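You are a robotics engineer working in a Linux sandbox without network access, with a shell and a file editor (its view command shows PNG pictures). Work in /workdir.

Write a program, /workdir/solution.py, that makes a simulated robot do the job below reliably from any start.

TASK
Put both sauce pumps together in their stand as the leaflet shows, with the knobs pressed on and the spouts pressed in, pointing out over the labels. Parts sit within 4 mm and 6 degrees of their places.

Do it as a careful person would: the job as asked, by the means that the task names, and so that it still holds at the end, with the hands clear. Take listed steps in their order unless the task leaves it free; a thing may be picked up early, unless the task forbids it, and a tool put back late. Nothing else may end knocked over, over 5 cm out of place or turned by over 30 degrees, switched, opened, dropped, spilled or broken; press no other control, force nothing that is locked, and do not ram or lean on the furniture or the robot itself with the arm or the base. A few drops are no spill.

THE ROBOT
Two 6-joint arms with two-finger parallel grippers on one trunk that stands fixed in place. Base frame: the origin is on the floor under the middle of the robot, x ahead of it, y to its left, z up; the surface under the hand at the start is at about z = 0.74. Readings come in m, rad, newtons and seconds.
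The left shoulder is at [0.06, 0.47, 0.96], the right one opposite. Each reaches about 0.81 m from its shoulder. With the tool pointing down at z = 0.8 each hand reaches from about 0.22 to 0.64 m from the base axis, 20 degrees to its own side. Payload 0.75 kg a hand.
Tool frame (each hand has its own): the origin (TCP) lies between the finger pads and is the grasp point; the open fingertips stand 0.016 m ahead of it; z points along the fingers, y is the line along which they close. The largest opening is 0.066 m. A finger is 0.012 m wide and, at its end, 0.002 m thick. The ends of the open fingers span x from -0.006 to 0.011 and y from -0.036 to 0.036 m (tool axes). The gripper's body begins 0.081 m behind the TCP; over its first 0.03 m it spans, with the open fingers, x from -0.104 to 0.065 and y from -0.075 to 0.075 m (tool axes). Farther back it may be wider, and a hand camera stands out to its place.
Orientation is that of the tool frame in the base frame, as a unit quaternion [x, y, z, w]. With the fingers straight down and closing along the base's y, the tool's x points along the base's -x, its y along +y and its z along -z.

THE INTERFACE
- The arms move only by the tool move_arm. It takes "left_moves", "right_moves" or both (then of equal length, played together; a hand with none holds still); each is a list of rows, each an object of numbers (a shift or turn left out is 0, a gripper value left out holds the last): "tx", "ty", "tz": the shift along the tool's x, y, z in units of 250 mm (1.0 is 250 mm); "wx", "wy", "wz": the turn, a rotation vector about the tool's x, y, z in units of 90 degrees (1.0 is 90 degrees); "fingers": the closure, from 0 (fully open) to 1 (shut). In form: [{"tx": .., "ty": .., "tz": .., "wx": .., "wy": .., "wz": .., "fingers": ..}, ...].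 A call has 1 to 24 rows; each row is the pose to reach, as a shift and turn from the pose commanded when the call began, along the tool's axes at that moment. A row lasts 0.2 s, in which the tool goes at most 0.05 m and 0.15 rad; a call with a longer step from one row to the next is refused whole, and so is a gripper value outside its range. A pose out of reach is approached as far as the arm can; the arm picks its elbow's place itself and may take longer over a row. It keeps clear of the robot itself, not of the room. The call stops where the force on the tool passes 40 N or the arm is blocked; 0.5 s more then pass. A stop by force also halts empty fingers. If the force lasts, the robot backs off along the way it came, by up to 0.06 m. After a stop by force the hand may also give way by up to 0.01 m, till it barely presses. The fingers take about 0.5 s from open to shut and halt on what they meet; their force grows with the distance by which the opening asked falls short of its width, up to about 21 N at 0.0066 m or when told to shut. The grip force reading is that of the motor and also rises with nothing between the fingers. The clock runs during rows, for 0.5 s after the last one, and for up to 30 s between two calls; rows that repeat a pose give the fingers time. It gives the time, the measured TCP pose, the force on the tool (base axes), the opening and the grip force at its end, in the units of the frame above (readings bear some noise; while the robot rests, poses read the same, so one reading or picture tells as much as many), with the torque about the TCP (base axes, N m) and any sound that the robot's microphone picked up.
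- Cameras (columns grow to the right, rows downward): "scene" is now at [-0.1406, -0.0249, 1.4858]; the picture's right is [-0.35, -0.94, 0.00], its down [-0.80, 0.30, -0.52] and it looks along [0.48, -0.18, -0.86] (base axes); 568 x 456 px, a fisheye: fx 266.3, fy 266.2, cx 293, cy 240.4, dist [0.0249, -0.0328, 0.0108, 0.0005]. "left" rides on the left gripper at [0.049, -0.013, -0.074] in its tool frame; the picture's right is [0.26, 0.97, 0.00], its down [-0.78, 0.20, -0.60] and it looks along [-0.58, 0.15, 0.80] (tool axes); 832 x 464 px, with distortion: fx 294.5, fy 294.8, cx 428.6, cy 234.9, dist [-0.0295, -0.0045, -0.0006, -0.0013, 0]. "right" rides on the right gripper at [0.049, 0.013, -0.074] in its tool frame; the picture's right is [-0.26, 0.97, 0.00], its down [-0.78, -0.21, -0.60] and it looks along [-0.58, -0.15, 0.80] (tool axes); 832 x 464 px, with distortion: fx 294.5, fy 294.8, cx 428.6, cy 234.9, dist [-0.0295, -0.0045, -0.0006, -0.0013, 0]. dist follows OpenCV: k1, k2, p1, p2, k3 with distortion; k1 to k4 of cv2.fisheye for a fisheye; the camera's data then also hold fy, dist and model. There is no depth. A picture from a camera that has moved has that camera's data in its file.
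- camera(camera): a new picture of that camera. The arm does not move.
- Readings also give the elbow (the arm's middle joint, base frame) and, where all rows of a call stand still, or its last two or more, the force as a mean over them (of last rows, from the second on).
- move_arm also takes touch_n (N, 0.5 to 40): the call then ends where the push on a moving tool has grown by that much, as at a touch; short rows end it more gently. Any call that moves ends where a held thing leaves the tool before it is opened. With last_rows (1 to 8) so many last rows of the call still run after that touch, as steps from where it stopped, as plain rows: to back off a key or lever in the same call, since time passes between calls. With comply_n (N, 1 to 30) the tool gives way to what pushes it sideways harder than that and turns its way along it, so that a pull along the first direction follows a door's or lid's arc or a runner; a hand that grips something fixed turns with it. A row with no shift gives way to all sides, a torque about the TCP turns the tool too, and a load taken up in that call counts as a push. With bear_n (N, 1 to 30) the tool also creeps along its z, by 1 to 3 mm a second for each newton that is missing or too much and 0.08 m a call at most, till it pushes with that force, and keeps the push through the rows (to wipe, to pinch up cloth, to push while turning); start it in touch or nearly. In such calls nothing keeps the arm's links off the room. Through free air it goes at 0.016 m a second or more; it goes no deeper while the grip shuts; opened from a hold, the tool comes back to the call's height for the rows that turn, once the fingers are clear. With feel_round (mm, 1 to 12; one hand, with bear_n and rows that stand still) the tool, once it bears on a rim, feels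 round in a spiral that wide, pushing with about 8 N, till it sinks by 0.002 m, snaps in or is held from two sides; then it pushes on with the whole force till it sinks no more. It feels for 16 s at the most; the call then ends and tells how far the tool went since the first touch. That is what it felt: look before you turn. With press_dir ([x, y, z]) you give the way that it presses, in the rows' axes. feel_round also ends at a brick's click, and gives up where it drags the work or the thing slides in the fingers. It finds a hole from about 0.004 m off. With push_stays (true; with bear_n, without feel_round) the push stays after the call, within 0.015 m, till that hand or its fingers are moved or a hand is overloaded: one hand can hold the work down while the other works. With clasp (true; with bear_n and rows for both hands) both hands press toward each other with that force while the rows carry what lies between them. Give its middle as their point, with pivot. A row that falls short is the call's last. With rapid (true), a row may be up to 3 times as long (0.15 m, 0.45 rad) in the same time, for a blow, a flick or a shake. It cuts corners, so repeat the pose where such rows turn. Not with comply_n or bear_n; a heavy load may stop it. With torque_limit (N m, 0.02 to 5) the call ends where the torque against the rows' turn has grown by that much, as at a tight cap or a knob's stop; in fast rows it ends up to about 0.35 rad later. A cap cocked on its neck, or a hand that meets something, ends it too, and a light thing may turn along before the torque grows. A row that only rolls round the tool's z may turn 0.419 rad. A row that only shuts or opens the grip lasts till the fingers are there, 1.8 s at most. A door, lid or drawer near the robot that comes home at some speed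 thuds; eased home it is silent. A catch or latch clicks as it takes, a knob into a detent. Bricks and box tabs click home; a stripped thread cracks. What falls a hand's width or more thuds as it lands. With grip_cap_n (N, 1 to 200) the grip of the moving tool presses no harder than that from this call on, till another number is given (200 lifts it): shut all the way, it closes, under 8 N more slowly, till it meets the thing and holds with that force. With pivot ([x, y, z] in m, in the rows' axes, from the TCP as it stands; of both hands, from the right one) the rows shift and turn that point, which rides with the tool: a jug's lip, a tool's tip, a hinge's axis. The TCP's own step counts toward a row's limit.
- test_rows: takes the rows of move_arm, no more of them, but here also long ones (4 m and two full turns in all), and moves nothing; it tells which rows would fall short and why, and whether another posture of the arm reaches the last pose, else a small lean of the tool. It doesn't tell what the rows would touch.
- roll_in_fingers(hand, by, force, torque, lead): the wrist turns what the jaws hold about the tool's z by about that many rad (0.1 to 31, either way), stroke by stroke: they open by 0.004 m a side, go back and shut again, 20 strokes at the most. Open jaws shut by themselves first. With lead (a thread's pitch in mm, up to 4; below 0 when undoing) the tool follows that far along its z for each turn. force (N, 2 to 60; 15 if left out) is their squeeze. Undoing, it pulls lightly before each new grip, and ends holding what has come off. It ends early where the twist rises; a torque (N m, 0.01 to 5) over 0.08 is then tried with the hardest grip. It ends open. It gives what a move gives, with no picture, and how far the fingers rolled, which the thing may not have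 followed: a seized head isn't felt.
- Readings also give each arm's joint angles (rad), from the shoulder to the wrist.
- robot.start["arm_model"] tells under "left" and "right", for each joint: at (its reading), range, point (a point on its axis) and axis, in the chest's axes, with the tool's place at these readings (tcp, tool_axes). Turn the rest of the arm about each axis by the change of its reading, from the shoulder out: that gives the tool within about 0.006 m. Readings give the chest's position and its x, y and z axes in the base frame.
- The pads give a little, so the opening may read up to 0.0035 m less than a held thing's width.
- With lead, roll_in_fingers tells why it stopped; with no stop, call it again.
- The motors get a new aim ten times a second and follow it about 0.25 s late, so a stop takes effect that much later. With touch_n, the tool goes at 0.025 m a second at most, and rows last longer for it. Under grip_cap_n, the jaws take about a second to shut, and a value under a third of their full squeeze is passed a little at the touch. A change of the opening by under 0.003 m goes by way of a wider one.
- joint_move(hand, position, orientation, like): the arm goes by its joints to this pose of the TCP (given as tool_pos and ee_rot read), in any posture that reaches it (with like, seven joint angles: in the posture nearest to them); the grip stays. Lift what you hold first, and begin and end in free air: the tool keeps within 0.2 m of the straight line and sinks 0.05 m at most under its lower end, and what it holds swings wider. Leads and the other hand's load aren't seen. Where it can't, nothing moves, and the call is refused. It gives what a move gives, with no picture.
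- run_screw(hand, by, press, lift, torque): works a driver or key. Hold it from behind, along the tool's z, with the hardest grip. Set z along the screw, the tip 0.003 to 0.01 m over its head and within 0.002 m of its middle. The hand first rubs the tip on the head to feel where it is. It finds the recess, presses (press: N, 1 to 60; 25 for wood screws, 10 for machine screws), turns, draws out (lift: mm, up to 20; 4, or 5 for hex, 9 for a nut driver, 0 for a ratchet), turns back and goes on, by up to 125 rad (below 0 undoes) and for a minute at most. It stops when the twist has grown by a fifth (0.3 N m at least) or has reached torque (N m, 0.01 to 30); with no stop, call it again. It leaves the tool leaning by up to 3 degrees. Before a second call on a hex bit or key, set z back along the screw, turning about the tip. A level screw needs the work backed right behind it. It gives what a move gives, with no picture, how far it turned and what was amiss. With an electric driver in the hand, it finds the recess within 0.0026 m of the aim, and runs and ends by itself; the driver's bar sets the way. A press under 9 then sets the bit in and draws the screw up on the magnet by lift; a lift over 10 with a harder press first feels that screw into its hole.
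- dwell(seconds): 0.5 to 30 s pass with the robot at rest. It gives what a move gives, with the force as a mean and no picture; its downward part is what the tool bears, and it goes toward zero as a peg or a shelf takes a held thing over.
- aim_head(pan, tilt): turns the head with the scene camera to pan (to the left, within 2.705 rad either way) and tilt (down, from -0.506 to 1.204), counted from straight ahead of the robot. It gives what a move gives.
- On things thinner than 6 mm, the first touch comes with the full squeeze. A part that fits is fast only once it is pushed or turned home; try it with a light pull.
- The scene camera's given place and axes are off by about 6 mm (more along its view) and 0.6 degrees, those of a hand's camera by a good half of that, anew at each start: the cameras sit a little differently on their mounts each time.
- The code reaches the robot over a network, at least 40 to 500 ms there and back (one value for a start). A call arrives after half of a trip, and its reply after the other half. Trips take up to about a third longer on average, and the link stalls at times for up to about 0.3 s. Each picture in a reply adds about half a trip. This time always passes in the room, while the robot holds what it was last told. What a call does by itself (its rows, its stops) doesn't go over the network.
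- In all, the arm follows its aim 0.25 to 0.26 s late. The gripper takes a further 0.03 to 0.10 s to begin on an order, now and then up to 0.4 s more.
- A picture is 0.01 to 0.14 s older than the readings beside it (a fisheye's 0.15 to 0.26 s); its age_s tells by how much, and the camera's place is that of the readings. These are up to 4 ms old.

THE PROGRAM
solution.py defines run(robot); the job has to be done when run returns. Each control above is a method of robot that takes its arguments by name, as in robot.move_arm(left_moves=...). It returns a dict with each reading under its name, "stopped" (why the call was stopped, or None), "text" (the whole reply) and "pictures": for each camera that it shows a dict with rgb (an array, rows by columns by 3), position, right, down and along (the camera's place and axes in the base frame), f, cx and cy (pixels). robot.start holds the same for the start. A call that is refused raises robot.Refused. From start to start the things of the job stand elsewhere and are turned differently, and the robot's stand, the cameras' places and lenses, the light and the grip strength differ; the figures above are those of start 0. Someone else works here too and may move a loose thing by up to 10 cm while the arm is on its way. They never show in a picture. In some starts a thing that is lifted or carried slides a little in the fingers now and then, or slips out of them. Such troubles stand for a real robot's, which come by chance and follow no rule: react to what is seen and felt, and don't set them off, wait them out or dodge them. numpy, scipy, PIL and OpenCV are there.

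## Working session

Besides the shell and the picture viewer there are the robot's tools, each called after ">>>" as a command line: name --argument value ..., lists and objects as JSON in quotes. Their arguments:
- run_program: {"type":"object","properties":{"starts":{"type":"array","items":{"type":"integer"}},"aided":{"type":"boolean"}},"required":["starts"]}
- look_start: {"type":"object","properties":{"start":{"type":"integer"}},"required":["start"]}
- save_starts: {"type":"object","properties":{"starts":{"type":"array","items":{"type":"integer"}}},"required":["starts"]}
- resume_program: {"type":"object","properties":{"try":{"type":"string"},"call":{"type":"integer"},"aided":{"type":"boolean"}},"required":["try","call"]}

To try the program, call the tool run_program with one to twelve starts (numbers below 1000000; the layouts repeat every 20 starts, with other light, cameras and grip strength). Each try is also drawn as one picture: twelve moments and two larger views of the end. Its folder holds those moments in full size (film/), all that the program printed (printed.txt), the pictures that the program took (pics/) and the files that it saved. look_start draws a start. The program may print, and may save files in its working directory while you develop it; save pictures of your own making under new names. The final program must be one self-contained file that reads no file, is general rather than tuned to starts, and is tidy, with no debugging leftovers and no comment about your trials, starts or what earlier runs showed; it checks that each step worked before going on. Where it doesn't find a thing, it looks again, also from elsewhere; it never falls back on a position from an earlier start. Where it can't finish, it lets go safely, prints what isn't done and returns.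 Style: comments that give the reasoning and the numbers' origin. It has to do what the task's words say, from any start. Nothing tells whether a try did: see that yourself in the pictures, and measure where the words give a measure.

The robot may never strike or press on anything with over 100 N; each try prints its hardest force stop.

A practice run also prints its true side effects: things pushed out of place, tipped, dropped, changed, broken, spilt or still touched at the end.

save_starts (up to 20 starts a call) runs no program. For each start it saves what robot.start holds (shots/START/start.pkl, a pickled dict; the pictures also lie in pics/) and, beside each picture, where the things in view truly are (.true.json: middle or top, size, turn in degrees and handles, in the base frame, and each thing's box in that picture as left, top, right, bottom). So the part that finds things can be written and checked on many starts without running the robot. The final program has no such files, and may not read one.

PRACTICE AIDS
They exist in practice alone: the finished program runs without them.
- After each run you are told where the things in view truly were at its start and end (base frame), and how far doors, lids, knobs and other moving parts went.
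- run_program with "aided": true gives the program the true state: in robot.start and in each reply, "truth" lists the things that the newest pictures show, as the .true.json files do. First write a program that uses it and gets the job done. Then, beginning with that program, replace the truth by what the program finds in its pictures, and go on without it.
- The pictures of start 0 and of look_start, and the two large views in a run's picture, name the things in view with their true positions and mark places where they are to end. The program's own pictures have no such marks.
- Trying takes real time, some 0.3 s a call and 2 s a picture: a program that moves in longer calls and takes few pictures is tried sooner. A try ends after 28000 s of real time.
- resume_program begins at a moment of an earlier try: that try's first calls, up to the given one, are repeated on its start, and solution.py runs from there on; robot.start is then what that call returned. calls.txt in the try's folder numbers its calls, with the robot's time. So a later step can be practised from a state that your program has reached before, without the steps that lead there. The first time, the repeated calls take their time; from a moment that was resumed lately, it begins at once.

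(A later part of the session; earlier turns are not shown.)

```bash
cd /workdir; wc -l dev/*.py; cat dev/e_arm.py
```

```text
    73 dev/a_head.py
    70 dev/b_mesh.py
    71 dev/base.py
    17 dev/build.py
   139 dev/c_parts.py
    12 dev/crop.py
   290 dev/d_vis.py
    29 dev/dbg.py
     7 dev/dump.py
    32 dev/e1.py
    34 dev/e2.py
    56 dev/e3.py
   283 dev/e_arm.py
   219 dev/f_bench.py
    32 dev/fingerfit.py
   239 dev/g_plan.py
   152 dev/geo.py
   592 dev/h_work.py
    69 dev/hook.py
    90 dev/looks.py
    14 dev/mont.py
    27 dev/replay.py
    50 dev/t1.py
    16 dev/t2.py
  2613 total
# ---------------------------------------------------------------------------
# The arms. Joints: waist, shoulder, elbow, forearm roll, wrist, hand roll.
# ---------------------------------------------------------------------------

OPEN = 0.066
STIFFNESS = np.array([65.0, 265.0, 230.0, 68.0, 100.0, 8.0])  # N m / rad, from the force readings


class Trouble(Exception):
    """A step did not go as meant."""


class Missing(Trouble):
    """A thing is not where it was taken to be."""

    def __init__(self, thing):
        super().__init__(f"the {thing.name} is not where it was")
        self.thing = thing


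def droop(q):
    """How far (rad) the joints' commands must lead them to bear the arm's own weight.

    The figures here and in `play` are fitted to commands and readings of moves in free air."""
    upper, fore, hand = np.sin(np.cumsum(q[[1, 2, 4]]))
    return np.array([0, -5.2 - 17.2 * upper - 5.5 * fore, -0.9 - 8 * fore, 6.9 * np.sin(q[3]), -3.5 * hand, 0]) * 1e-3


def play(q):
    """How far (rad) a command must lead beyond the droop, either way, to overcome the friction."""
    return np.array([2.55, 6.9 + 12.2 * np.sin(q[1]), 6.3, 2.0, 2.7, 2.5]) * 1e-3


def tool_axes(azimuth, lean):
    """Fingers down, then leaning to point along the azimuth, closing level across it."""
    return turn(UP * azimuth) @ turn([0, -lean, 0]) @ np.diag([-1.0, 1.0, -1.0])


def camera_pose(picture):
    u, _, vt = np.linalg.svd(np.transpose([picture["right"], picture["down"], picture["along"]]))
    return pose(picture["position"], u @ vt)


class Arm:
    """One arm: where its tool truly is, and moves that allow for friction and offsets."""

    def __init__(self, robot, side):
        self.robot, self.side, self.partner = robot, side, None
        self.outward = 1 if side == "left" else -1
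        model = robot.start["arm_model"][side]
        points = np.array(model["point"] + [model["tcp"]])[[1, 3, 5, 7]]
        self.shoulder = points[0] + robot.start["chest position"]
        self.links = np.linalg.norm(np.diff(points, axis=0), axis=1)
        self.tool = Thing(side + " hand", body_mesh())
        self.tips, self.stubs = zip(*[[Thing("finger", mesh, parent=self.tool) for mesh in finger_meshes(sign)]
                                      for sign in (1, -1)])
        self.offsets = np.zeros(9)  # of the joints' zeros, and of the shoulder's place
        self.rest = np.zeros(6)  # what the offsets left unexplained in the last picture
        self.sightings = []
        self.opening, self.held, self.snapped = OPEN, None, False
        self.read(robot.start)
        self.command = self.q
        self.bias, self.samples = np.zeros(6), 0  # droop beyond the usual, and the moves that told of it
        self.mount = inv(self.tool.T) @ camera_pose(robot.start["pictures"][side])
        self.camera = Thing(side + " camera", None, self.mount, self.tool)

    def forward(self, q):
        """The tool's pose and Jacobian at the joint angles q."""
        T, frames = pose(self.shoulder), []
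        for angle, axis, length in zip(q, (2, 1, 1, 2, 1, 2), (0, *self.links[:2], 0, 0, self.links[2])):
            frames.append((T[:3, 3], T[:3, axis]))
            axes = turn(np.eye(3)[axis] * angle)
            T = T @ pose(axes[:, 2] * length, axes)
        places, axes = map(np.array, zip(*frames))
        return T, np.c_[np.cross(axes, T[:3, 3] - places), axes].T

    def wrist(self, T):
        return T[:3, 3] - self.links[2] * T[:3, 2]

    def inverse(self, T):
        """Joint angles for a pose, elbow up; beyond reach, those of the straight arm."""
        w = self.wrist(T) - self.shoulder
        upper, fore = self.links[:2]
        elbow = np.arccos(np.clip((w @ w - upper ** 2 - fore ** 2) / (2 * upper * fore), -1, 1))
        waist = np.arctan2(w[1], w[0])
        shoulder = np.arctan2(norm(w[:2]), w[2]) - np.arctan2(fore * np.sin(elbow), upper + fore * np.cos(elbow))
        M = (turn(UP * waist) @ turn([0, shoulder + elbow, 0])).T @ T[:3, :3]
        return np.array([waist, shoulder, elbow, np.arctan2(M[1, 2], M[0, 2]),
                         np.arccos(np.clip(M[2, 2], -1, 1)), np.arctan2(M[2, 1], -M[2, 0])])

    def ease(self, T):
        """Smallest margin (rad) to a straight or folded elbow, a straight wrist and the joints' stops."""
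        q = self.inverse(T)
        return min(q[2] - 0.42, 2.6 - q[2], 1.35 - q[1], q[4] - 0.3, 2.1 - q[4], 1.5 - abs(q[3]), 2.8 - abs(q[5]))

    def within_reach(self, T):
        """The pose, drawn toward the shoulder if the wrist would be over 0.585 m from it."""
        w = self.wrist(T) - self.shoulder
        excess = norm(w[:2]) - np.sqrt(0.585 ** 2 - w[2] ** 2)
        return shifted(T, -unit(w * [1, 1, 0]) * max(excess, 0))

    def modelled(self, q):
        T, J = self.forward(q + self.offsets[:6])
        return shifted(T, self.offsets[6:]), J

    def joints_for(self, T, rest):
        return self.inverse(shifted(nudged(T, -rest), -self.offsets[6:])) - self.offsets[:6]

    def read(self, reply):
        self.reply = reply
        axes = Rotation.from_quat(reply[self.side + "_ee_rot"]).as_matrix()
        self.q = self.inverse(pose(reply[self.side + "_tool_pos"], axes))
        self.gap = reply[self.side + "_finger_gap"]
        self.snapped |= "snap" in str(reply.get("heard"))
        self.tool.T = nudged(self.modelled(self.q)[0], self.rest)
        for tip, stub, sign in zip(self.tips, self.stubs, (1, -1)):
            tip.local = stub.local = pose((0, sign * self.gap / 2, 0))

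    def learn(self, sightings=None):
        """Fit the offsets to all poses that pictures have shown, the present one last."""
        others = [(q, T) for q, T in self.sightings if norm(q - self.q) > 0.15]
        self.sightings = sightings or others + [(self.q, self.tool.T)]
        # The offsets explain a pose to about 1.5 mm and 0.4 degrees.
        weight = 1 / spread(1.5, 1.5, 0.4, 0.4)
        prior = 1 / np.array([0.03] * 3 + [0.07] * 3 + [0.015, 0.015, 0.004])
        for _ in range(2):
            rows, errors = [np.diag(prior)], [-prior * self.offsets]
            for q, seen in self.sightings:
                T, J = self.modelled(q)
                rows.append(np.c_[J, np.eye(6, 3)] * weight[:, None])
                errors.append(twist_between(T, seen) * weight)
            self.offsets += np.linalg.lstsq(np.vstack(rows), np.concatenate(errors), rcond=None)[0]
        q, seen = self.sightings[-1]
        self.rest = twist_between(self.modelled(q)[0], seen)
        self.read(self.reply)

    def jump(self, T):
        """Go by the joints, from any posture."""
        self.rest = np.zeros(6)
        self.command = self.joints_for(T, self.rest)
        T = self.forward(self.command)[0]
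        self.read(self.robot.joint_move(hand=self.side, position=T[:3, 3].tolist(),
                                        orientation=Rotation.from_matrix(T[:3, :3]).as_quat().tolist(),
                                        like=list(self.reply[self.side + "_joint angles"])))

    def between(self, A, B, share):
        """A pose on the way from A to B; the wrist goes straight, and so stays within reach."""
        axes = turn(twist_between(A, B)[3:] * share) @ A[:3, :3]
        return pose(self.wrist(A) * (1 - share) + self.wrist(B) * share + self.links[2] * axes[:, 2], axes)

    def move(self, *goals, step=0.03, free=True):
        """Take the tool through the goals, at most `step` a row and slower toward the end."""
        poses = [self.tool.T]
        for goal in goals:
            start, way = poses[-1], twist_between(poses[-1], goal)
            count = int(max(norm(way[:3]) / step, norm(way[3:]) / 0.11)) + 1
            shares = np.arange(1, count + 1) / count
            if goal is goals[-1] and norm(way[:3]) > 0.01 * count:
                shares = np.r_[shares[:-1], 1 - 0.4 / count, 1 - 0.1 / count, 1]
            poses += [self.between(start, goal, share) for share in shares]
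        # What a picture showed beyond the offsets holds only near the place where it was taken.
        rests = [self.rest * np.exp(-(norm(twist_between(poses[0], T) * [1, 1, 1, 0.2, 0.2, 0.2]) / 0.15) ** 2)
                 for T in poses[1:]]
        path = [self.joints_for(T, rest) for T, rest in zip(poses[1:], rests)]
        self.rest = rests[-1]
        self.follow(path, free)

    def lead(self):
        """How far the commands now lead the joints, beyond the droop."""
        return self.command - droop(self.q) - self.bias - self.q

    def follow(self, path, free):
        """Take the joints along a path, each aim leading by the play in its joint's direction."""
        at, lead, aims = self.q, np.zeros(6), []
        for q in path:
            # Each call's aim is about 1 mrad off at random; a joint with less to go is left to its friction.
            moving = np.abs(q - at) > 1e-3
            lead = np.where(moving, np.sign(q - at) * play(q), lead)
            if not aims and (np.abs(lead - self.lead()) > play(q)).any():
                aims.append(at + 0.7 * lead)  # all joints then set off together
            at = np.where(moving, q, at)
            aims.append(at + lead)
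        self.aim(aims + aims[-1:])
        if free:
            self.samples += 1
            self.bias += np.clip(at - self.q, -0.015, 0.015) * max(0.15, 1 / (self.samples + 1))

    def calls(self, commands):
        """The rows that give these commands, 24 to a call; a step too long for one row gets several."""
        poses = [self.forward(self.command)[0]]
        for command in commands:
            A, way = poses[-1], twist_between(poses[-1], self.forward(command)[0])
            count = int(max(norm(way[:3]) / 0.048, norm(way[3:]) / 0.145)) + 1
            poses += [nudged(A, way * (k + 1) / count) for k in range(count)]
        for first in range(0, len(poses) - 1, 24):
            steps = [twist_between(np.eye(4), inv(poses[first]) @ T) for T in poses[first + 1:first + 25]]
            yield [dict(zip(("tx", "ty", "tz", "wx", "wy", "wz"), (step / np.repeat([0.25, np.pi / 2], 3)).tolist()),
                        fingers=1 - self.opening / OPEN) for step in steps]

    def aim(self, aims, partner_aims=()):
        """Give the motors these aims in turn; the other arm may get as many, if all steps are short."""
        plans = {arm: [q + droop(q) + arm.bias for q in qs]
                 for arm, qs in ((self, aims), (self.partner, partner_aims)) if qs}
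        for call in zip(*[arm.calls(commands) for arm, commands in plans.items()]):
            reply = self.robot.move_arm(**{arm.side + "_moves": rows for arm, rows in zip(plans, call)})
            for arm in (self, self.partner):
                arm.read(reply)
                if reply["stopped"]:
                    arm.command, arm.samples = arm.q, 0  # a stop makes the measured poses the commanded ones
            if reply["stopped"]:
                self.check_load()
                raise Trouble(reply["stopped"])
        for arm, commands in plans.items():
            arm.command = commands[-1]
        self.check_load()

    def check_load(self):
        """The fingers shut further if a part has slipped out."""
        part = self.held
        if part is not None and self.gap < 4 * MM:
            self.held = None
            part.rest_on(None)
            raise Missing(part)

    def reach(self, goal, aside, height):
        """Move down to the goal, and again if the readings show the tool beyond these bounds of it."""
        for _ in range(4):
            self.move(goal, step=0.015, free=False)
            off = self.tool.at - goal[:3, 3]
            note('      reach', off * 1000)  # dev
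            if norm(off[:2]) < aside and abs(off[2]) < height or off[2] > 7 * MM:
                break
        if norm(off) > 7 * MM:
            raise Trouble(f"something is in the {self.side} hand's way")

    def lower(self, goal, step):
        """Go to the goal, downward step by step; stop where something holds the hand up."""
        height = self.tool.at[2] - goal[2, 3]
        for rise in np.linspace(height, 0, max(1, int(height / step + 0.75)) + 1)[1:]:
            self.move(shifted(goal, UP * rise), step=0.01, free=False)
            note('  down', round(rise * 1000, 1), (self.tool.at - goal[:3, 3]) * 1000, self.force())  # dev
            # The arm gives by about a millimetre for each newton.
            if self.tool.at[2] - goal[2, 3] - rise > 4 * MM and self.force()[2] > 3:
                break

    def lift(self, height):
        self.move(self.within_reach(shifted(self.tool.T, UP * height)), free=self.held is None)

    def relax(self):
        """Stop pushing."""
        self.aim([self.q + 0.4 * self.lead(), self.q, self.q])

    def lead_for(self, force, way=None):
        """The lead with which the tool pushes with a force while it stands or moves some way."""
        J = self.modelled(self.q)[1]
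        torque = J[:3].T @ force
        turning = torque / 0.3 if way is None else np.linalg.solve(J, way) / 0.003
        return torque / STIFFNESS + play(self.q) * np.tanh(turning)

    def ramp(self, goal, lead):
        """Aims that go gradually to a pose with a lead, to move something heavy without a jolt."""
        # From a lead of 0.13 rad at the waist, the arm counts as blocked.
        end = self.joints_for(goal, self.rest) + np.r_[np.clip(lead[0], -0.1, 0.1), lead[1:]]
        return [*np.linspace(self.q + self.lead(), end, 5)[1:], end]

    def force(self):
        return np.array(self.reply.get(self.side + "_mean force", self.reply[self.side + "_ft_force"]))

    def fingers(self, opening):
        self.opening = float(np.clip(opening, 0, OPEN))
        self.aim([self.q] * 2)

    def view(self):
        return View(self.robot.camera(camera=self.side)["pictures"][self.side], self.camera)

    def leave_behind(self, view):
        """Give a picture a hand of its own, which stays where it was taken; return that hand."""
        tool = Thing("tool", None, self.tool.T)
        view.camera = Thing("camera", None, self.camera.local, tool)
        view.hand = [Thing("finger", finger.mesh, finger.local, tool) for finger in self.tips + self.stubs]
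        return tool
```

```bash
cd /workdir; cat dev/f_bench.py; cat /tmp/vC.py
```

```text
# ---------------------------------------------------------------------------
# The bench: what stands where, kept up to date by looking.
# ---------------------------------------------------------------------------

TABLE = 0.74
COLOURS = {"left": ("red", RED), "right": ("yellow", YELLOW)}  # the leaflet: ketchup on the left
OTHER = {"left": "right", "right": "left"}
LEVEL = spread(1, 0.01, 0.01, 1)  # a thing that stands where it was last seen


class Part(Thing):
    """A part of the pump on one side of the stand."""

    def __init__(self, kind, side, tray):
        self.kind, self.side, self.tray, self.done = kind, side, tray, False
        self.doubt, self.snapped = LEVEL, False
        self.facts = KINDS[kind]
        colour_name, colour = COLOURS[side]
        outward = 1 if tray.name.startswith("left") else -1
        super().__init__(f"{kind} of the {colour_name} pump", self.facts.mesh(colour),
                         pose(self.facts.nest * [1, outward, 1] * MM), tray)

    def upright(self):
        return tilt_of(self.T) < 20 * DEG


class Gate:
    """A narrow place on a part's way: a point of the part has to pass one of another thing."""

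    def __init__(self, part, thing, there, own):
        self.part, self.thing, self.own = part, thing, UP * own
        self.there = np.r_[part.seat[:2, 3] * (thing is part.base), there]

    def at(self):
        return apply(self.thing.T, self.there)

    def rise(self):
        """How far the part is above its seat when it comes to the gate."""
        return (self.at() - apply(self.part.base.T @ self.part.seat, self.own))[2]


class Bench:
    def __init__(self, robot):
        self.robot = robot
        self.arms = {side: Arm(robot, side) for side in COLOURS}
        for side, arm in self.arms.items():
            arm.partner = self.arms[OTHER[side]]
        self.trays = {side: Thing(side + " tray", tray_mesh(arm.outward)) for side, arm in self.arms.items()}
        self.stand = Thing("stand", stand_mesh())
        # Pistons and knobs come in the tray of the other pump's jar.
        self.parts = {(kind, side): Part(kind, side, self.trays[OTHER[side] if kind in ("piston", "knob") else side])
                      for kind in KINDS for side in COLOURS}
        for (kind, side), part in self.parts.items():
            part.base = self.parts.get((part.facts.base, side), self.stand)
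            part.seat = pose(part.facts.seat * [1, self.arms[side].outward, 1])
            part.gates = [Gate(part, self.parts.get((met, side), self.stand), there, own)
                          for met, there, own in part.facts.gates]

    def idle(self):
        return [arm for arm in self.arms.values() if arm.held is None]

    def holder(self, part):
        return next((arm for arm in self.arms.values() if arm.held is part), None)

    def fixtures(self):
        return [t for t in (*self.trays.values(), self.stand, *self.parts.values()) if t is self.stand or not t.lost]

    def things(self):
        return self.fixtures() + [t for arm in self.arms.values() for t in (arm.tool, *arm.tips, *arm.stubs)]

    def scene_view(self):
        picture = self.robot.camera(camera="scene")["pictures"]["scene"]
        return View(picture, Thing("scene camera", None, camera_pose(picture)))

    def find_trays(self, view):
        """The trays are the two large blue patches on the table."""
        spots = grid((0.35, 0.003), (0.65, 0.003)) + [0.6, 0]
        shape = (len(np.unique(spots[:, 0])), -1)
        uv = view.project(np.c_[spots, np.full(len(spots), TABLE + 8 * MM)]).reshape(*shape, 2)
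        blue = (sample(view.tints[..., 0], uv) > 0.5).astype(np.uint8)
        blue = cv2.morphologyEx(blue, cv2.MORPH_OPEN, np.ones((3, 3)))
        _, labels, stats, _ = cv2.connectedComponentsWithStats(blue)
        large = np.argsort(-stats[1:, cv2.CC_STAT_AREA])[:2] + 1
        # At least a third of a tray's 330 x 270 mm must show.
        if len(large) < 2 or stats[large[1], cv2.CC_STAT_AREA] * 0.003 ** 2 < 0.03:
            raise Trouble("the trays are not in view")
        patches = sorted((spots[labels.ravel() == k] for k in large), key=lambda p: -p[:, 1].mean())
        for (side, tray), patch in zip(self.trays.items(), patches):
            middle, _, angle = cv2.minAreaRect(patch.astype(np.float32))
            tray.T = pose((*middle, TABLE + 4 * MM), yaw=((angle + 45) % 90 - 45) * DEG)
            tray.T = tray.T @ pose((0, -5 * MM * self.arms[side].outward, 0))

    def hunt(self, views, thing, trials, shifts, doubt, width=3.0):
        """Try a thing at each of some poses with each of some shifts; keep the best if it shows."""
        last, ranked, fits = thing.T, [], []
        others = [t for t in self.things() if not t.rides_on(thing)]
        targets = [thing] + [t for t in self.fixtures() if t.rides_on(thing) and t is not thing]
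        floors = list(self.trays.values())
        middles = cKDTree([apply(t.T, t.mesh.middle) for t in others if t not in floors])
        for T in trials:
            thing.T, poses = T, all_shifted(T, shifts)
            scores = sum(search(view, targets, targets + floors, thing, poses, width) for view in views)
            # The other pump's parts look the same.
            scores[middles.query(apply(T, thing.mesh.middle) + shifts)[0] < 8 * MM] = -1
            ranked.append((scores.max(), poses[scores.argmax()]))
        for _, T in sorted(ranked, key=lambda pair: -pair[0])[:8]:
            thing.T = T
            found, _ = fit(views, targets, targets + others, {thing: doubt}, (round(2 * width), 3))
            share, weight = support(found)
            fits.append((share * weight / (weight + 10), thing.T))  # a few edges may match by chance
        share, T = max(fits, key=lambda pair: pair[0])
        note('hunt', thing.name, len(trials), 'trials', np.array([f[0] for f in fits]), T[:3, 3] * 1000, np.degrees([tilt_of(T), yaw_of(T)]))  # dev
        thing.T = T  # dev
        show('hunt', views, find_edges(views, targets, targets + others, 3))  # dev
        thing.T = T if share > 0.4 else last
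        return share > 0.4

    def find_stand(self, view):
        """Try the stand all over the table between the trays; its labels mark its front."""
        middle = (self.trays["left"].at + self.trays["right"].at) / 2
        trials = [pose((*middle[:2], TABLE), yaw=yaw) for yaw in np.arange(-60, 61, 6) * DEG]
        return self.hunt([view], self.stand, trials, grid((0.24, 0.006), (0.2, 0.006), (0, 1)),
                         spread(6, 0.01, 0.01, 5), width=2.0)

    def calibrate(self, arm, view):
        """Find how the camera sits on its mount from the open fingertips in its picture."""
        camera, tips, given = arm.camera, list(arm.tips), arm.mount
        poses = [camera.parent.T @ shifted(given, shift) for shift in grid(*[(9 * MM, 1.5 * MM)] * 3)]
        camera.T = poses[search(view, tips, tips, camera, poses, width=4.0).argmax()]
        found, _ = fit([view], tips, tips, {camera: spread(3, 3, 0.35, 0.35)}, (10, 5, 3), {camera: given})
        if support(found)[0] < 0.6:
            raise Trouble(f"the {arm.side} camera does not show its fingers")

    def orient(self, arm, view, targets, turns=9.0):
        """Find a hand that may be several degrees off: its joints' zeros are not yet known."""
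        T = arm.tool.T
        for half, step, width in ((turns, 1.5, 6.0), (2.0, 0.5, 3.0)):
            axes = arm.camera.T[:3, :3]
            poses = [nudged(arm.camera.T, np.r_[0, 0, 0, axes @ angles * DEG])
                     for angles in grid((half, step), (half, step), (half, 2 * step))]
            best = poses[search(view, targets, self.things(), arm.camera, poses, width).argmax()]
            arm.tool.T = best @ inv(arm.camera.local)
        return fit([view], targets, self.things(), {arm.tool: spread(12, 12, 5, 5)}, (12, 6, 3), {arm.tool: T})[0]

    def look(self, arms, near, needed=(), loose=(), reaches=(12, 5, 3)):
        """Take pictures with these hands; fit them and the `loose` things to what is near a place.

        Nothing is learnt from pictures that do not show the `needed` things where they should be."""
        self.views, loose = [arm.view() for arm in arms], dict(loose)
        targets = [t for t in self.fixtures() if norm(apply(t.T, t.mesh.middle) - near) < 0.1 + t.mesh.radius]
        # The stand may get nudged against the trays, so only the one in question is the measure.
        anchor = needed[0].root if needed else None
        if anchor in (self.stand, *self.trays.values()) and anchor not in loose:
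            targets = [t for t in targets if t.root is anchor or t in needed]
        seated = [part for part in self.parts.values() if part.done and part in targets]
        free = {arm.tool: spread(3, 3, 0.8, 0.8) for arm in arms} | {t: t.facts.slack for t in seated} | loose
        before = {thing: thing.local for thing in free}
        found, doubt = fit(self.views, targets, self.things(), free, reaches, {t: t.seat for t in seated})
        for t in free:  # dev
            if t not in seated or t in needed: note('   ', t.name.ljust(26), tw(twist_between(before[t] if t.parent is None else t.parent.T @ before[t], t.T)), 'sd', tw(doubt[t]), np.array(support([e for e in found if (e.view.camera.rides_on(t) if t.name.endswith('hand') else e.thing is t or e.thing.parent is t and t.mesh is None)])))  # dev
        note('    needed', *[f'{t.name} {np.array(support(found, *[u for u in targets if u.rides_on(t)]))}' for t in needed])  # dev
        show('look', self.views, found)  # dev
        dump_look(self, self.views, f'look{CALLS[0]:04d}.pkl', before)  # dev
        for thing in needed:
            share, weight = support(found, thing, *[t for t in targets if t.rides_on(thing)])
            # By chance, up to a tenth of a part's edges match, and up to 0.3 of the stand's straight
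            # grey ones. A thing that is all but hidden has the benefit of the doubt.
            if (share * weight + 1) / (weight + 2) < (0.36 if thing is self.stand else 0.22):
                for moved, local in before.items():
                    moved.local = local
                raise Missing(thing)
        for arm in arms:
            arm.learn()

    def survey(self, aside):
        """Find trays and stand from the head, then closely with the hands, which also places these.

        `aside` (m) shifts all points of view."""
        for arm in self.arms.values():
            arm.jump(pose(arm.shoulder + [0.28, 0, 0.04], tool_axes(0, 0)))
        # From the head, the middle of the table lies 0.85 rad below level.
        self.robot.aim_head(pan=5 * aside, tilt=0.85)
        scene = self.scene_view()
        self.find_trays(scene)
        trays = list(self.trays.values())
        fit([scene], trays + list(self.parts.values()), [t for t in self.things() if t is not self.stand],
            {tray: spread(10, 0.01, 0.01, 5) for tray in trays}, (6, 3))
        if not self.find_stand(scene):
            raise Trouble("the stand is not in view")

        views, sightings = [], {side: [] for side in self.arms}
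        for side, arm in self.arms.items():
            tray = self.trays[side]
            own = [tray] + [part for part in self.parts.values() if part.tray is tray]
            arm.move(pose((*(tray.at[:2] - [0.12, aside]), 0.98), tool_axes(0, 0)))
            view = arm.view()
            self.calibrate(arm, view)
            found = self.orient(arm, view, own)
            for over_stand in (False, True):
                if over_stand:
                    place = (0.38 + aside, self.stand.at[1] + 0.1 * arm.outward, 0.96)
                    arm.move(pose(place, tool_axes(-0.3 * arm.outward, 0.1)))
                    view = arm.view()
                    found = self.orient(arm, view, self.fixtures(), turns=3.0)
                note('survey', side, np.array(support(found)), np.array(support(found, self.stand)))  # dev
                if support(found)[0] < 0.35:
                    raise Trouble(f"the {side} camera does not show the trays")
                arm.learn()
                views.append(view)
                sightings[side].append((arm.q, arm.leave_behind(view)))
            arm.move(pose((0.36, tray.at[1], 0.99), tool_axes(0, 0)))
        free = {view.camera.parent: spread(8, 8, 2, 2) for view in views} | {scene.camera: spread(8, 8, 0.6, 0.6)}
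        free |= {thing: spread(8, 0.01, 0.01, 2) for thing in trays + [self.stand]}
        found, _ = fit(views + [scene], self.fixtures(), self.fixtures(), free, (8, 4, 3))
        for side, arm in self.arms.items():
            arm.learn([(q, tool.T) for q, tool in sightings[side]])
            arm.rest = np.zeros(6)
            arm.read(arm.reply)
        show('survey', views + [scene], found)  # dev
def look(self, arms, near, needed=(), loose=(), reaches=(12, 5, 3)):
    self.views, loose = [arm.view() for arm in arms], dict(loose)
    targets = [t for t in self.fixtures() if norm(apply(t.T, t.mesh.middle) - near) < 0.1 + t.mesh.radius]
    anchor = needed[0].root if needed else None
    keep={}
    if anchor in (self.stand, *self.trays.values()) and anchor not in loose:
        targets = [t for t in targets if t.root is anchor or t in needed]
        if anchor is self.stand and 'C' in VAR:
            targets += list(self.trays.values())
            loose |= {t: spread(1.5,0.7,0.15,0.3) for t in self.trays.values()}; keep={t:t.local for t in self.trays.values()}
    if 'T' in VAR: targets += [t for arm in arms for t in arm.tips if arm.held is not None]
    seated = [part for part in self.parts.values() if part.done and part in targets]
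    free = {arm.tool: HANDSD(arm) for arm in arms} | {t: t.facts.slack for t in seated} | loose
    before = {thing: thing.local for thing in free}
    found, doubt = fit(self.views, targets, self.things(), free, reaches, {t: t.seat for t in seated})
    for t,l in keep.items(): t.local=l
    for thing in needed:
        share, weight = support(found, thing, *[t for t in targets if t.rides_on(thing)])
        if (share * weight + 1) / (weight + 2) < (0.36 if thing is self.stand else 0.22):
            for moved, local in before.items():
                moved.local = local
            raise Missing(thing)
    for arm in arms:
        arm.learn()
Bench.look=look
VAR=sys.argv[1]
def HANDSD(arm):
    if 'D' not in VAR: return spread(3, 3, 0.8, 0.8)
    return spread(3, 3, 0.8, 0.8)*min(1,0.25+span(arm.sightings[-1][1],arm.tool.T)/0.2)
def mk(r,r2):
    t=np.linspace(0,1,85); a=np.pi/2+12*np.pi*t
    coil=np.c_[10.25*np.cos(a),10.25*np.sin(a),1.25+33.5*t]
    rings=[lathe([(10.25+r2*np.sin(b),z-r2*np.cos(b)) for b in np.linspace(0,2*np.pi,7)],n=20) for z in (1.25,34.75)]
    return Mesh((STEEL,pipe(coil,r,UP,6)),*[(STEEL,q) for q in rings],crease=np.pi)
if 'h' in VAR: KINDS['spring'].mesh=lambda _: mk(1.25,1.25)
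if 'c' in VAR: KINDS['spring'].mesh=lambda _: Mesh((STEEL,lathe([(9.2,0),(11.3,0),(11.3,36),(9.2,36),(9.2,0)])))
if 'r' in VAR: KINDS['spring'].mesh=lambda _: Mesh((STEEL,lathe([(10.25,0),(11.1,.4),(11.4,1.2),(11.4,34.8),(11.1,35.6),(10.25,36),(9.4,35.6),(9.1,34.8),(9.1,1.2),(9.4,.4),(10.25,0)])),crease=np.pi)
```

```bash
cd /workdir; cat dev/h_work.py | head -330
```

```text
# ---------------------------------------------------------------------------
# Getting about, and finding things again.
# ---------------------------------------------------------------------------

def travel(bench, arm, goal):
    """Go to a pose by a clear way."""
    way = Room(bench, arm).route(goal, 15 * MM) or Room(bench, arm).route(goal, 8 * MM)
    if way is None:
        make_room(bench, arm)
        way = Room(bench, arm).route(goal, 8 * MM) or Room(bench, arm).route(goal, 4 * MM)
    if way is None:
        raise Trouble(f"the {arm.side} hand finds no clear way")
    arm.move(*way)


def parking(arm):
    return pose(arm.shoulder + [0.3, -0.15 * arm.outward, 0.04], tool_axes(0, 0))


def make_room(bench, arm):
    """Park the other hand, if it is empty and can get away."""
    other = arm.partner
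    note('making room')  # dev
    way = Room(bench, other).route(parking(other), 5 * MM)
    if way is not None and other.held is None:
        other.move(*way)


def withdraw(bench, arm):
    """Stop pushing, and go straight up till the hand and its load are clear of everything."""
    arm.relax()
    for _ in range(5):
        if Room(bench, arm, other_poses=[]).clearance(arm.tool.T, arm.gap, arm.held) < 10 * MM:
            arm.lift(0.03)


def watch(bench, arms, point, slope=28 * DEG, distance=0.3, other_poses=None):
    """Send the best placed of these hands where its camera sees a point; return that arm."""
    _, goal, arm = min((plan_watch(bench, arm, point, slope, distance, other_poses) + (arm,) for arm in arms),
                       key=lambda plan: plan[0])
    if goal is None:
        make_room(bench, arm)
        goal = plan_watch(bench, arm, point, slope, distance)[1]
    if goal is None:
        raise Trouble("no hand finds a place to watch from")
    if span(arm.tool.T, goal) > 0.015:
        travel(bench, arm, goal)
    if arm.opening < OPEN:
        arm.fingers(OPEN)
    return arm


def watch_both(bench, point):
    """Both hands see a point from the side; the nearer one backs off first."""
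    return [watch(bench, [arm], point) for arm in sorted(bench.idle(), key=lambda arm: norm(arm.tool.at - point))]


def well(bench, part):
    """The middle of the mouth of the jar that a part goes into."""
    return apply(bench.stand.T, bench.parts["jar", part.side].seat[:3, 3]) + UP * 0.1


def find_stand(bench):
    """Find the stand after it has moved: from the head, else with a hand from above."""
    stand = bench.stand
    for arm in bench.idle():
        travel(bench, arm, parking(arm))
    for arm in [None] + bench.idle():
        if arm is not None:
            watch(bench, [arm], stand.at, 55 * DEG, 0.36)
        if bench.find_stand(bench.scene_view() if arm is None else arm.view()):
            # The head's picture is coarse, and a hand's shows only a part of the table well.
            arm = watch(bench, bench.idle(), stand.at + UP * 0.05, 55 * DEG)
            trials = [stand.T @ pose(yaw=yaw) for yaw in np.arange(-6, 7, 3) * DEG]
            shifts = grid((0.03, 0.003), (0.03, 0.003), (0, 1))
            if bench.hunt([arm.view()], stand, trials, shifts, spread(3, 0.01, 0.01, 3)):
                return True
    return False


def floor_under(bench, point):
    """The point of the table, or of a tray's floor 4 mm above it, under a point."""
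    inside = [(np.abs(apply(inv(tray.T), point) - tray.mesh.middle)[:2] < [0.162, 0.132]).all()
              for tray in bench.trays.values()]
    return np.r_[point[:2], TABLE + 4 * MM * any(inside)]


def in_barrel(bench, part):
    """Look down the barrel for the ball or the spring; each hides the bright ring that it rests on."""
    mouth = part.gates[0].at()
    bench.look([watch(bench, bench.idle(), mouth, 90 * DEG, 0.18)], mouth, [bench.stand])
    view, radius = bench.views[0], {"ball": 6.3, "spring": 10.5}[part.kind]
    rings = np.array(lathe([(14.7, 88), (12.5, 60), (radius, part.seat[2, 3] / MM)])) * MM
    rim, wall, ring = np.median(sample(view.image, view.project(apply(part.base.T, rings))).mean(2), axis=1)
    note('  ring', round((ring - wall) / (rim - wall), 2))  # dev
    # From the dark wall (0) to the rim (1), a bare ring measures 0.45 to 0.9, a hidden one under 0.25.
    return ring < wall + 0.38 * (rim - wall)


def find_at_seat(bench, part):
    """Find a part in its seat, or stuck on the way into it."""
    part.parent, part.local = part.base, part.seat
    if part.facts.drop:
        return in_barrel(bench, part)
    arms = [watch(bench, [arm], well(bench, part), 40 * DEG) for arm in bench.idle()]
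    bench.look(arms, well(bench, part), [bench.stand])
    trials = [part.base.T @ nudged(part.seat, np.r_[UP * rise, tilt, 0])
              for rise in np.arange(0, part.gates[0].rise() + 0.01, 0.02) for tilt in grid(*[(7 * DEG, 6.99 * DEG)] * 2)]
    shifts = grid((0.006, 0.002), (0.006, 0.002), (0.01, 0.002))
    return bench.hunt(bench.views, part, trials, shifts, spread(2, 2, 4, 4))


def find_part(bench, part):
    """Find a part that has slipped or been moved: near where it was, then all over the table."""
    last = floor_under(bench, apply(part.T, part.mesh.middle))
    middle = (bench.trays["left"].at + bench.trays["right"].at) / 2
    if norm((last - well(bench, part))[:2]) < 0.06 and find_at_seat(bench, part):
        return True
    part.rest_on(None)
    for centre, reach in [(last, 0), (last, 0.12), (part.tray.at, 0.16), (middle, 0.16),
                          (2 * middle - part.tray.at, 0.16), (middle - [0.15, 0, 0], 0.16)]:
        for slope in (65 * DEG, 45 * DEG):
            arm = watch(bench, bench.idle(), centre + UP * 0.02, slope, 0.24 + 0.6 * reach)
            bench.look([arm], centre)
            # Within a tile of 80 mm, a part shows much the same edges.
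            tiles = [floor_under(bench, centre + shift) for shift in grid((reach, 0.0799), (reach, 0.0799), (0, 1))]
            for attitudes, step in (([np.eye(3)], 15 if part.facts.turns else 360), (part.facts.lies, 15)):
                trials = [T for tile in tiles for T in resting(part, tile, attitudes, step)]
                if trials and bench.hunt(bench.views, part, trials, grid((0.044, 0.002), (0.044, 0.002), (0, 1)),
                                         spread(2, 1.5, 3, 6)):
                    part.doubt = spread(2, 1, 2, 3)
                    return True
    return False


def find_in_fingers(bench, part):
    """Find a held part that has slid along the pads or swung about the line between them."""
    grip = part.parent
    bench.look(list(bench.arms.values()), grip.at)
    trials = [grip.T @ pose(axes=turn([0, swing, 0])) @ part.local for swing in np.arange(-120, 121, 5) * DEG]
    shifts = grid((0.016, 0.001), (0, 1), (0.02, 0.001)) @ grip.T[:3, :3].T
    return bench.hunt(bench.views, part, trials, shifts, spread(1.5, 1.5, 3, 3))


def recover(bench):
    """After a mishap: get the hands clear and find what has gone missing."""
    for arm in bench.arms.values():
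        withdraw(bench, arm)
    if bench.stand.lost:
        if not find_stand(bench):
            raise Trouble("the stand is not to be found")
        bench.stand.lost = False
        if not any(part.parent is bench.stand for part in bench.parts.values()):
            pull_stand(bench)
    for part in bench.parts.values():
        arm = bench.holder(part)
        if part.lost and arm and not find_in_fingers(bench, part):
            put_aside(bench, arm)
        if part.lost and not bench.holder(part) and not find_part(bench, part):
            raise Trouble(f"the {part.name} is not to be found")
        part.lost = False


def persist(bench, step, *arguments):
    """Do a step; after a mishap, take stock and do it again from where things then are."""
    for attempt in range(8):
        try:
            if attempt:
                recover(bench)
            return step(bench, *arguments)
        except Trouble as trouble:
            note('TROUBLE', attempt, trouble)  # dev
            note(traceback.format_exc(-3)); truth_now(bench)  # dev
            if isinstance(trouble, Missing):
                trouble.thing.lost = True
            elif attempt > 4:
                raise
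    raise Trouble("things keep going missing")


# ---------------------------------------------------------------------------
# The stand. Where it is set out, the arms reach it only at full stretch, so it
# is drawn near for the work and pushed back afterward.
# ---------------------------------------------------------------------------

def work_place(bench):
    """Where both hands reach both wells nearly upright: midway between the trays, near the robot."""
    corners = [apply(tray.T, [-0.12, -0.13 * bench.arms[side].outward, 0]) for side, tray in bench.trays.items()]
    return pose((0.40, (corners[0][1] + corners[1][1]) / 2, TABLE))


def near_enough(T, goal, distance, angle):
    off = twist_between(T, goal)
    return norm(off[:2]) < distance and abs(off[5]) < angle


def drag(bench, arm, goal):
    """Slide the pinched stand over the table.

    It slides at about 17 N, and at 13 N with some of its weight taken off.
    Each step keeps the lead that the last one needed."""
    stand, lead = bench.stand, None
    most = np.array([0.02, 0.008, 0, 0, 0, 5 * DEG])
    for _ in range(25):
        if near_enough(stand.T, goal, 8 * MM, 3 * DEG):
            break
        step = np.clip(twist_between(stand.T, goal), -most, most)
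        lead = arm.lead_for(11 * unit(step[:3]) + 6 * UP, step) if lead is None else arm.lead()
        arm.aim(arm.ramp(nudged(stand.T, step) @ inv(stand.local), lead))
        note('  pull', tw(twist_between(stand.T, goal)), arm.reply[arm.side + '_ft_force'], arm.lead() * 1000)  # dev


def find_slid_stand(bench):
    """Look where the stand has got to; it may have slipped in the fingers by a centimetre or two."""
    arms = watch_both(bench, bench.stand.at + UP * 0.11)
    bench.look(arms, bench.stand.at, [bench.stand], {bench.stand: spread(10, 0.01, 0.01, 5)}, (24, 12, 5, 3))


def pull_stand(bench):
    """Draw the stand to the work place by the wall between its wells."""
    stand, goal = bench.stand, work_place(bench)
    note('stand off', tw(twist_between(stand.T, goal)))  # dev
    if near_enough(stand.T, goal, 0.02, 8 * DEG):
        return
    arm, hold = plan_pull(bench)
    travel(bench, arm, arm.within_reach(backed(stand.T @ hold, 0.08)))
    bench.look([arm], stand.at, [stand], {stand: 3 * LEVEL})
    arm.opening = OPEN
    arm.move(shifted(stand.T @ hold, UP * 0.03))
    bench.look([arm], stand.at, [stand])
    arm.reach(stand.T @ hold, aside=3 * MM, height=3 * MM)
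    arm.fingers(0)
    note('gap', arm.gap)  # dev
    stand.rest_on(arm.tool)
    try:
        # The wall is 42 mm thick, and more across where it is pinched askew.
        if not 0.036 < arm.gap < 0.06:
            raise Missing(stand)
        drag(bench, arm, goal)
    finally:
        stand.rest_on(None)
        stand.T = pose((*stand.at[:2], TABLE), yaw=yaw_of(stand.T))
        arm.relax()
        arm.fingers(OPEN)
        arm.lift(0.04)
    find_slid_stand(bench)
    if not near_enough(stand.T, goal, 0.02, 8 * DEG):
        raise Trouble("the stand is not at the work place")


def push_stand(bench, home):
    """Slide the stand back to its place between both hands, each with a finger round a front corner."""
    stand, arms = bench.stand, list(bench.arms.values())
    note('push', tw(twist_between(stand.T, home)))  # dev
    if near_enough(stand.T, home, 0.04, 25 * DEG):
        return
    corners, holds = [np.array([-62, 100 * arm.outward, 28]) * MM for arm in arms], []
    for arm, corner in zip(arms, corners):
        # Turned so, the open hand stays 20 mm from the pump, and one finger reaches 15 mm round
        # the corner when the other meets the stand's end.
        axes = tool_axes(-77 * DEG * arm.outward, 35 * DEG)
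        hook, prop = (axes @ (CORNERS[0] + [0, sign * arm.outward * OPEN / 2, 0]) for sign in (-1, 1))
        holds.append(pose(corner - [hook[0], *prop[1:]], axes))
    clear = [shifted(hold, [-0.012, 0.02 * arm.outward, 0]) for arm, hold in zip(arms, holds)]
    for arm, hold, beside in zip(arms, holds, clear):
        arm.fingers(OPEN)
        travel(bench, arm, stand.T @ beside)
        bench.look([arm], stand.at, [stand])
        arm.move(stand.T @ shifted(hold, [-0.008, 0, 0]), stand.T @ hold, step=0.01, free=False)
    # Well within the 5 cm and 30 degrees allowed, and no farther than the arms easily reach.
    goal = pose(home[:3, 3] - [0.015, 0, 0], yaw=np.clip(0, *(yaw_of(home) + np.array([-20, 20]) * DEG)))
    most = np.array([0.012, 0.008, 0, 0, 0, 6 * DEG])
    try:
        for _ in range(30):
            step = np.clip(twist_between(stand.T, goal), -most, most)
            if step[0] < 5 * MM:
                break
            # With the pumps it slides at about 20 N. Pressing inward as well keeps the fingers
            # round the corners, and spares the soft waist joints.
            arms[0].aim(*[arm.ramp(nudged(stand.T, step) @ hold, arm.lead_for(np.array([10, -8 * arm.outward, 0]), step))
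                          for arm, hold in zip(arms, holds)])
            left, right = (apply(arm.tool.T @ inv(hold), corner) for arm, hold, corner in zip(arms, holds, corners))
            front = pose((*(left + right)[:2] / 2, TABLE), yaw=np.arctan2(*(left - right)[1::-1]) - np.pi / 2)
            stand.T = front @ pose((-corners[0][0], 0, 0))
            note('  push', tw(twist_between(stand.T, goal))[[0, 1, 5]], 'width', round(norm(left - right) * 1000), 'z', np.array([left[2], right[2]]) * 1000 - 740, *[np.array(arm.reply[arm.side + '_ft_force']) for arm in arms])  # dev
    finally:
        for arm in arms:
            arm.relax()
        for arm, beside in zip(arms, clear):
            arm.move(stand.T @ beside, free=False)
    find_slid_stand(bench)
    note('pushed', tw(twist_between(stand.T, home)))  # dev
    if not near_enough(stand.T, home, 0.04, 25 * DEG):
        raise Trouble("the stand is not back in its place")


# ---------------------------------------------------------------------------
# The parts.
# ---------------------------------------------------------------------------

# A held part mostly slides along the pads and swings about the line between them.
SLIDING = np.array([2 * MM, 0.8 * MM, 2 * MM, 1 * DEG, 3 * DEG, 1 * DEG])


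def grasp(bench, arm, part, hold):
    """Come down on a part, looking at it twice on the way, and close the fingers on it."""
    travel(bench, arm, arm.within_reach(backed(part.T @ hold, 0.06)))
    bench.look([arm], part.at, [part], {part: part.doubt})
    arm.opening = min(OPEN, part.facts.width + PARTING + 6 * MM)
    arm.move(arm.within_reach(backed(part.T @ hold, 0.02)))
    bench.look([arm], part.at, [part], {part: part.doubt})
    arm.reach(part.T @ hold, aside=2 * MM, height=1.5 * MM)
    note('at grasp', tw(twist_between(part.T @ hold, arm.tool.T)))  # dev
    arm.fingers(0)
    note('gap', arm.gap, 'moved', tw(twist_between(part.T @ hold, arm.tool.T)))  # dev
    # The pads give, so the opening reads about 1 mm less than the part is wide.
    if abs(arm.gap - part.facts.width + 1 * MM) > 3 * MM:
        arm.fingers(max(arm.gap, part.facts.width) + PARTING)
        raise Missing(part)


def take(bench, arm, part, hold):
    """Pick a part up, and lift it clear of what is round it."""
    grasp(bench, arm, part, hold)
    # A part that lay may swing down as it is lifted; one that is stuck in its seat has to leave it.
    lay = not part.upright()
    rise = 0.09 if lay else 0.035
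    if part.parent is part.base:
        rise = max(rise, part.gates[0].rise() + 0.02)
    part.rest_on(Thing("grip", None, pose(PAD), arm.tool))
```

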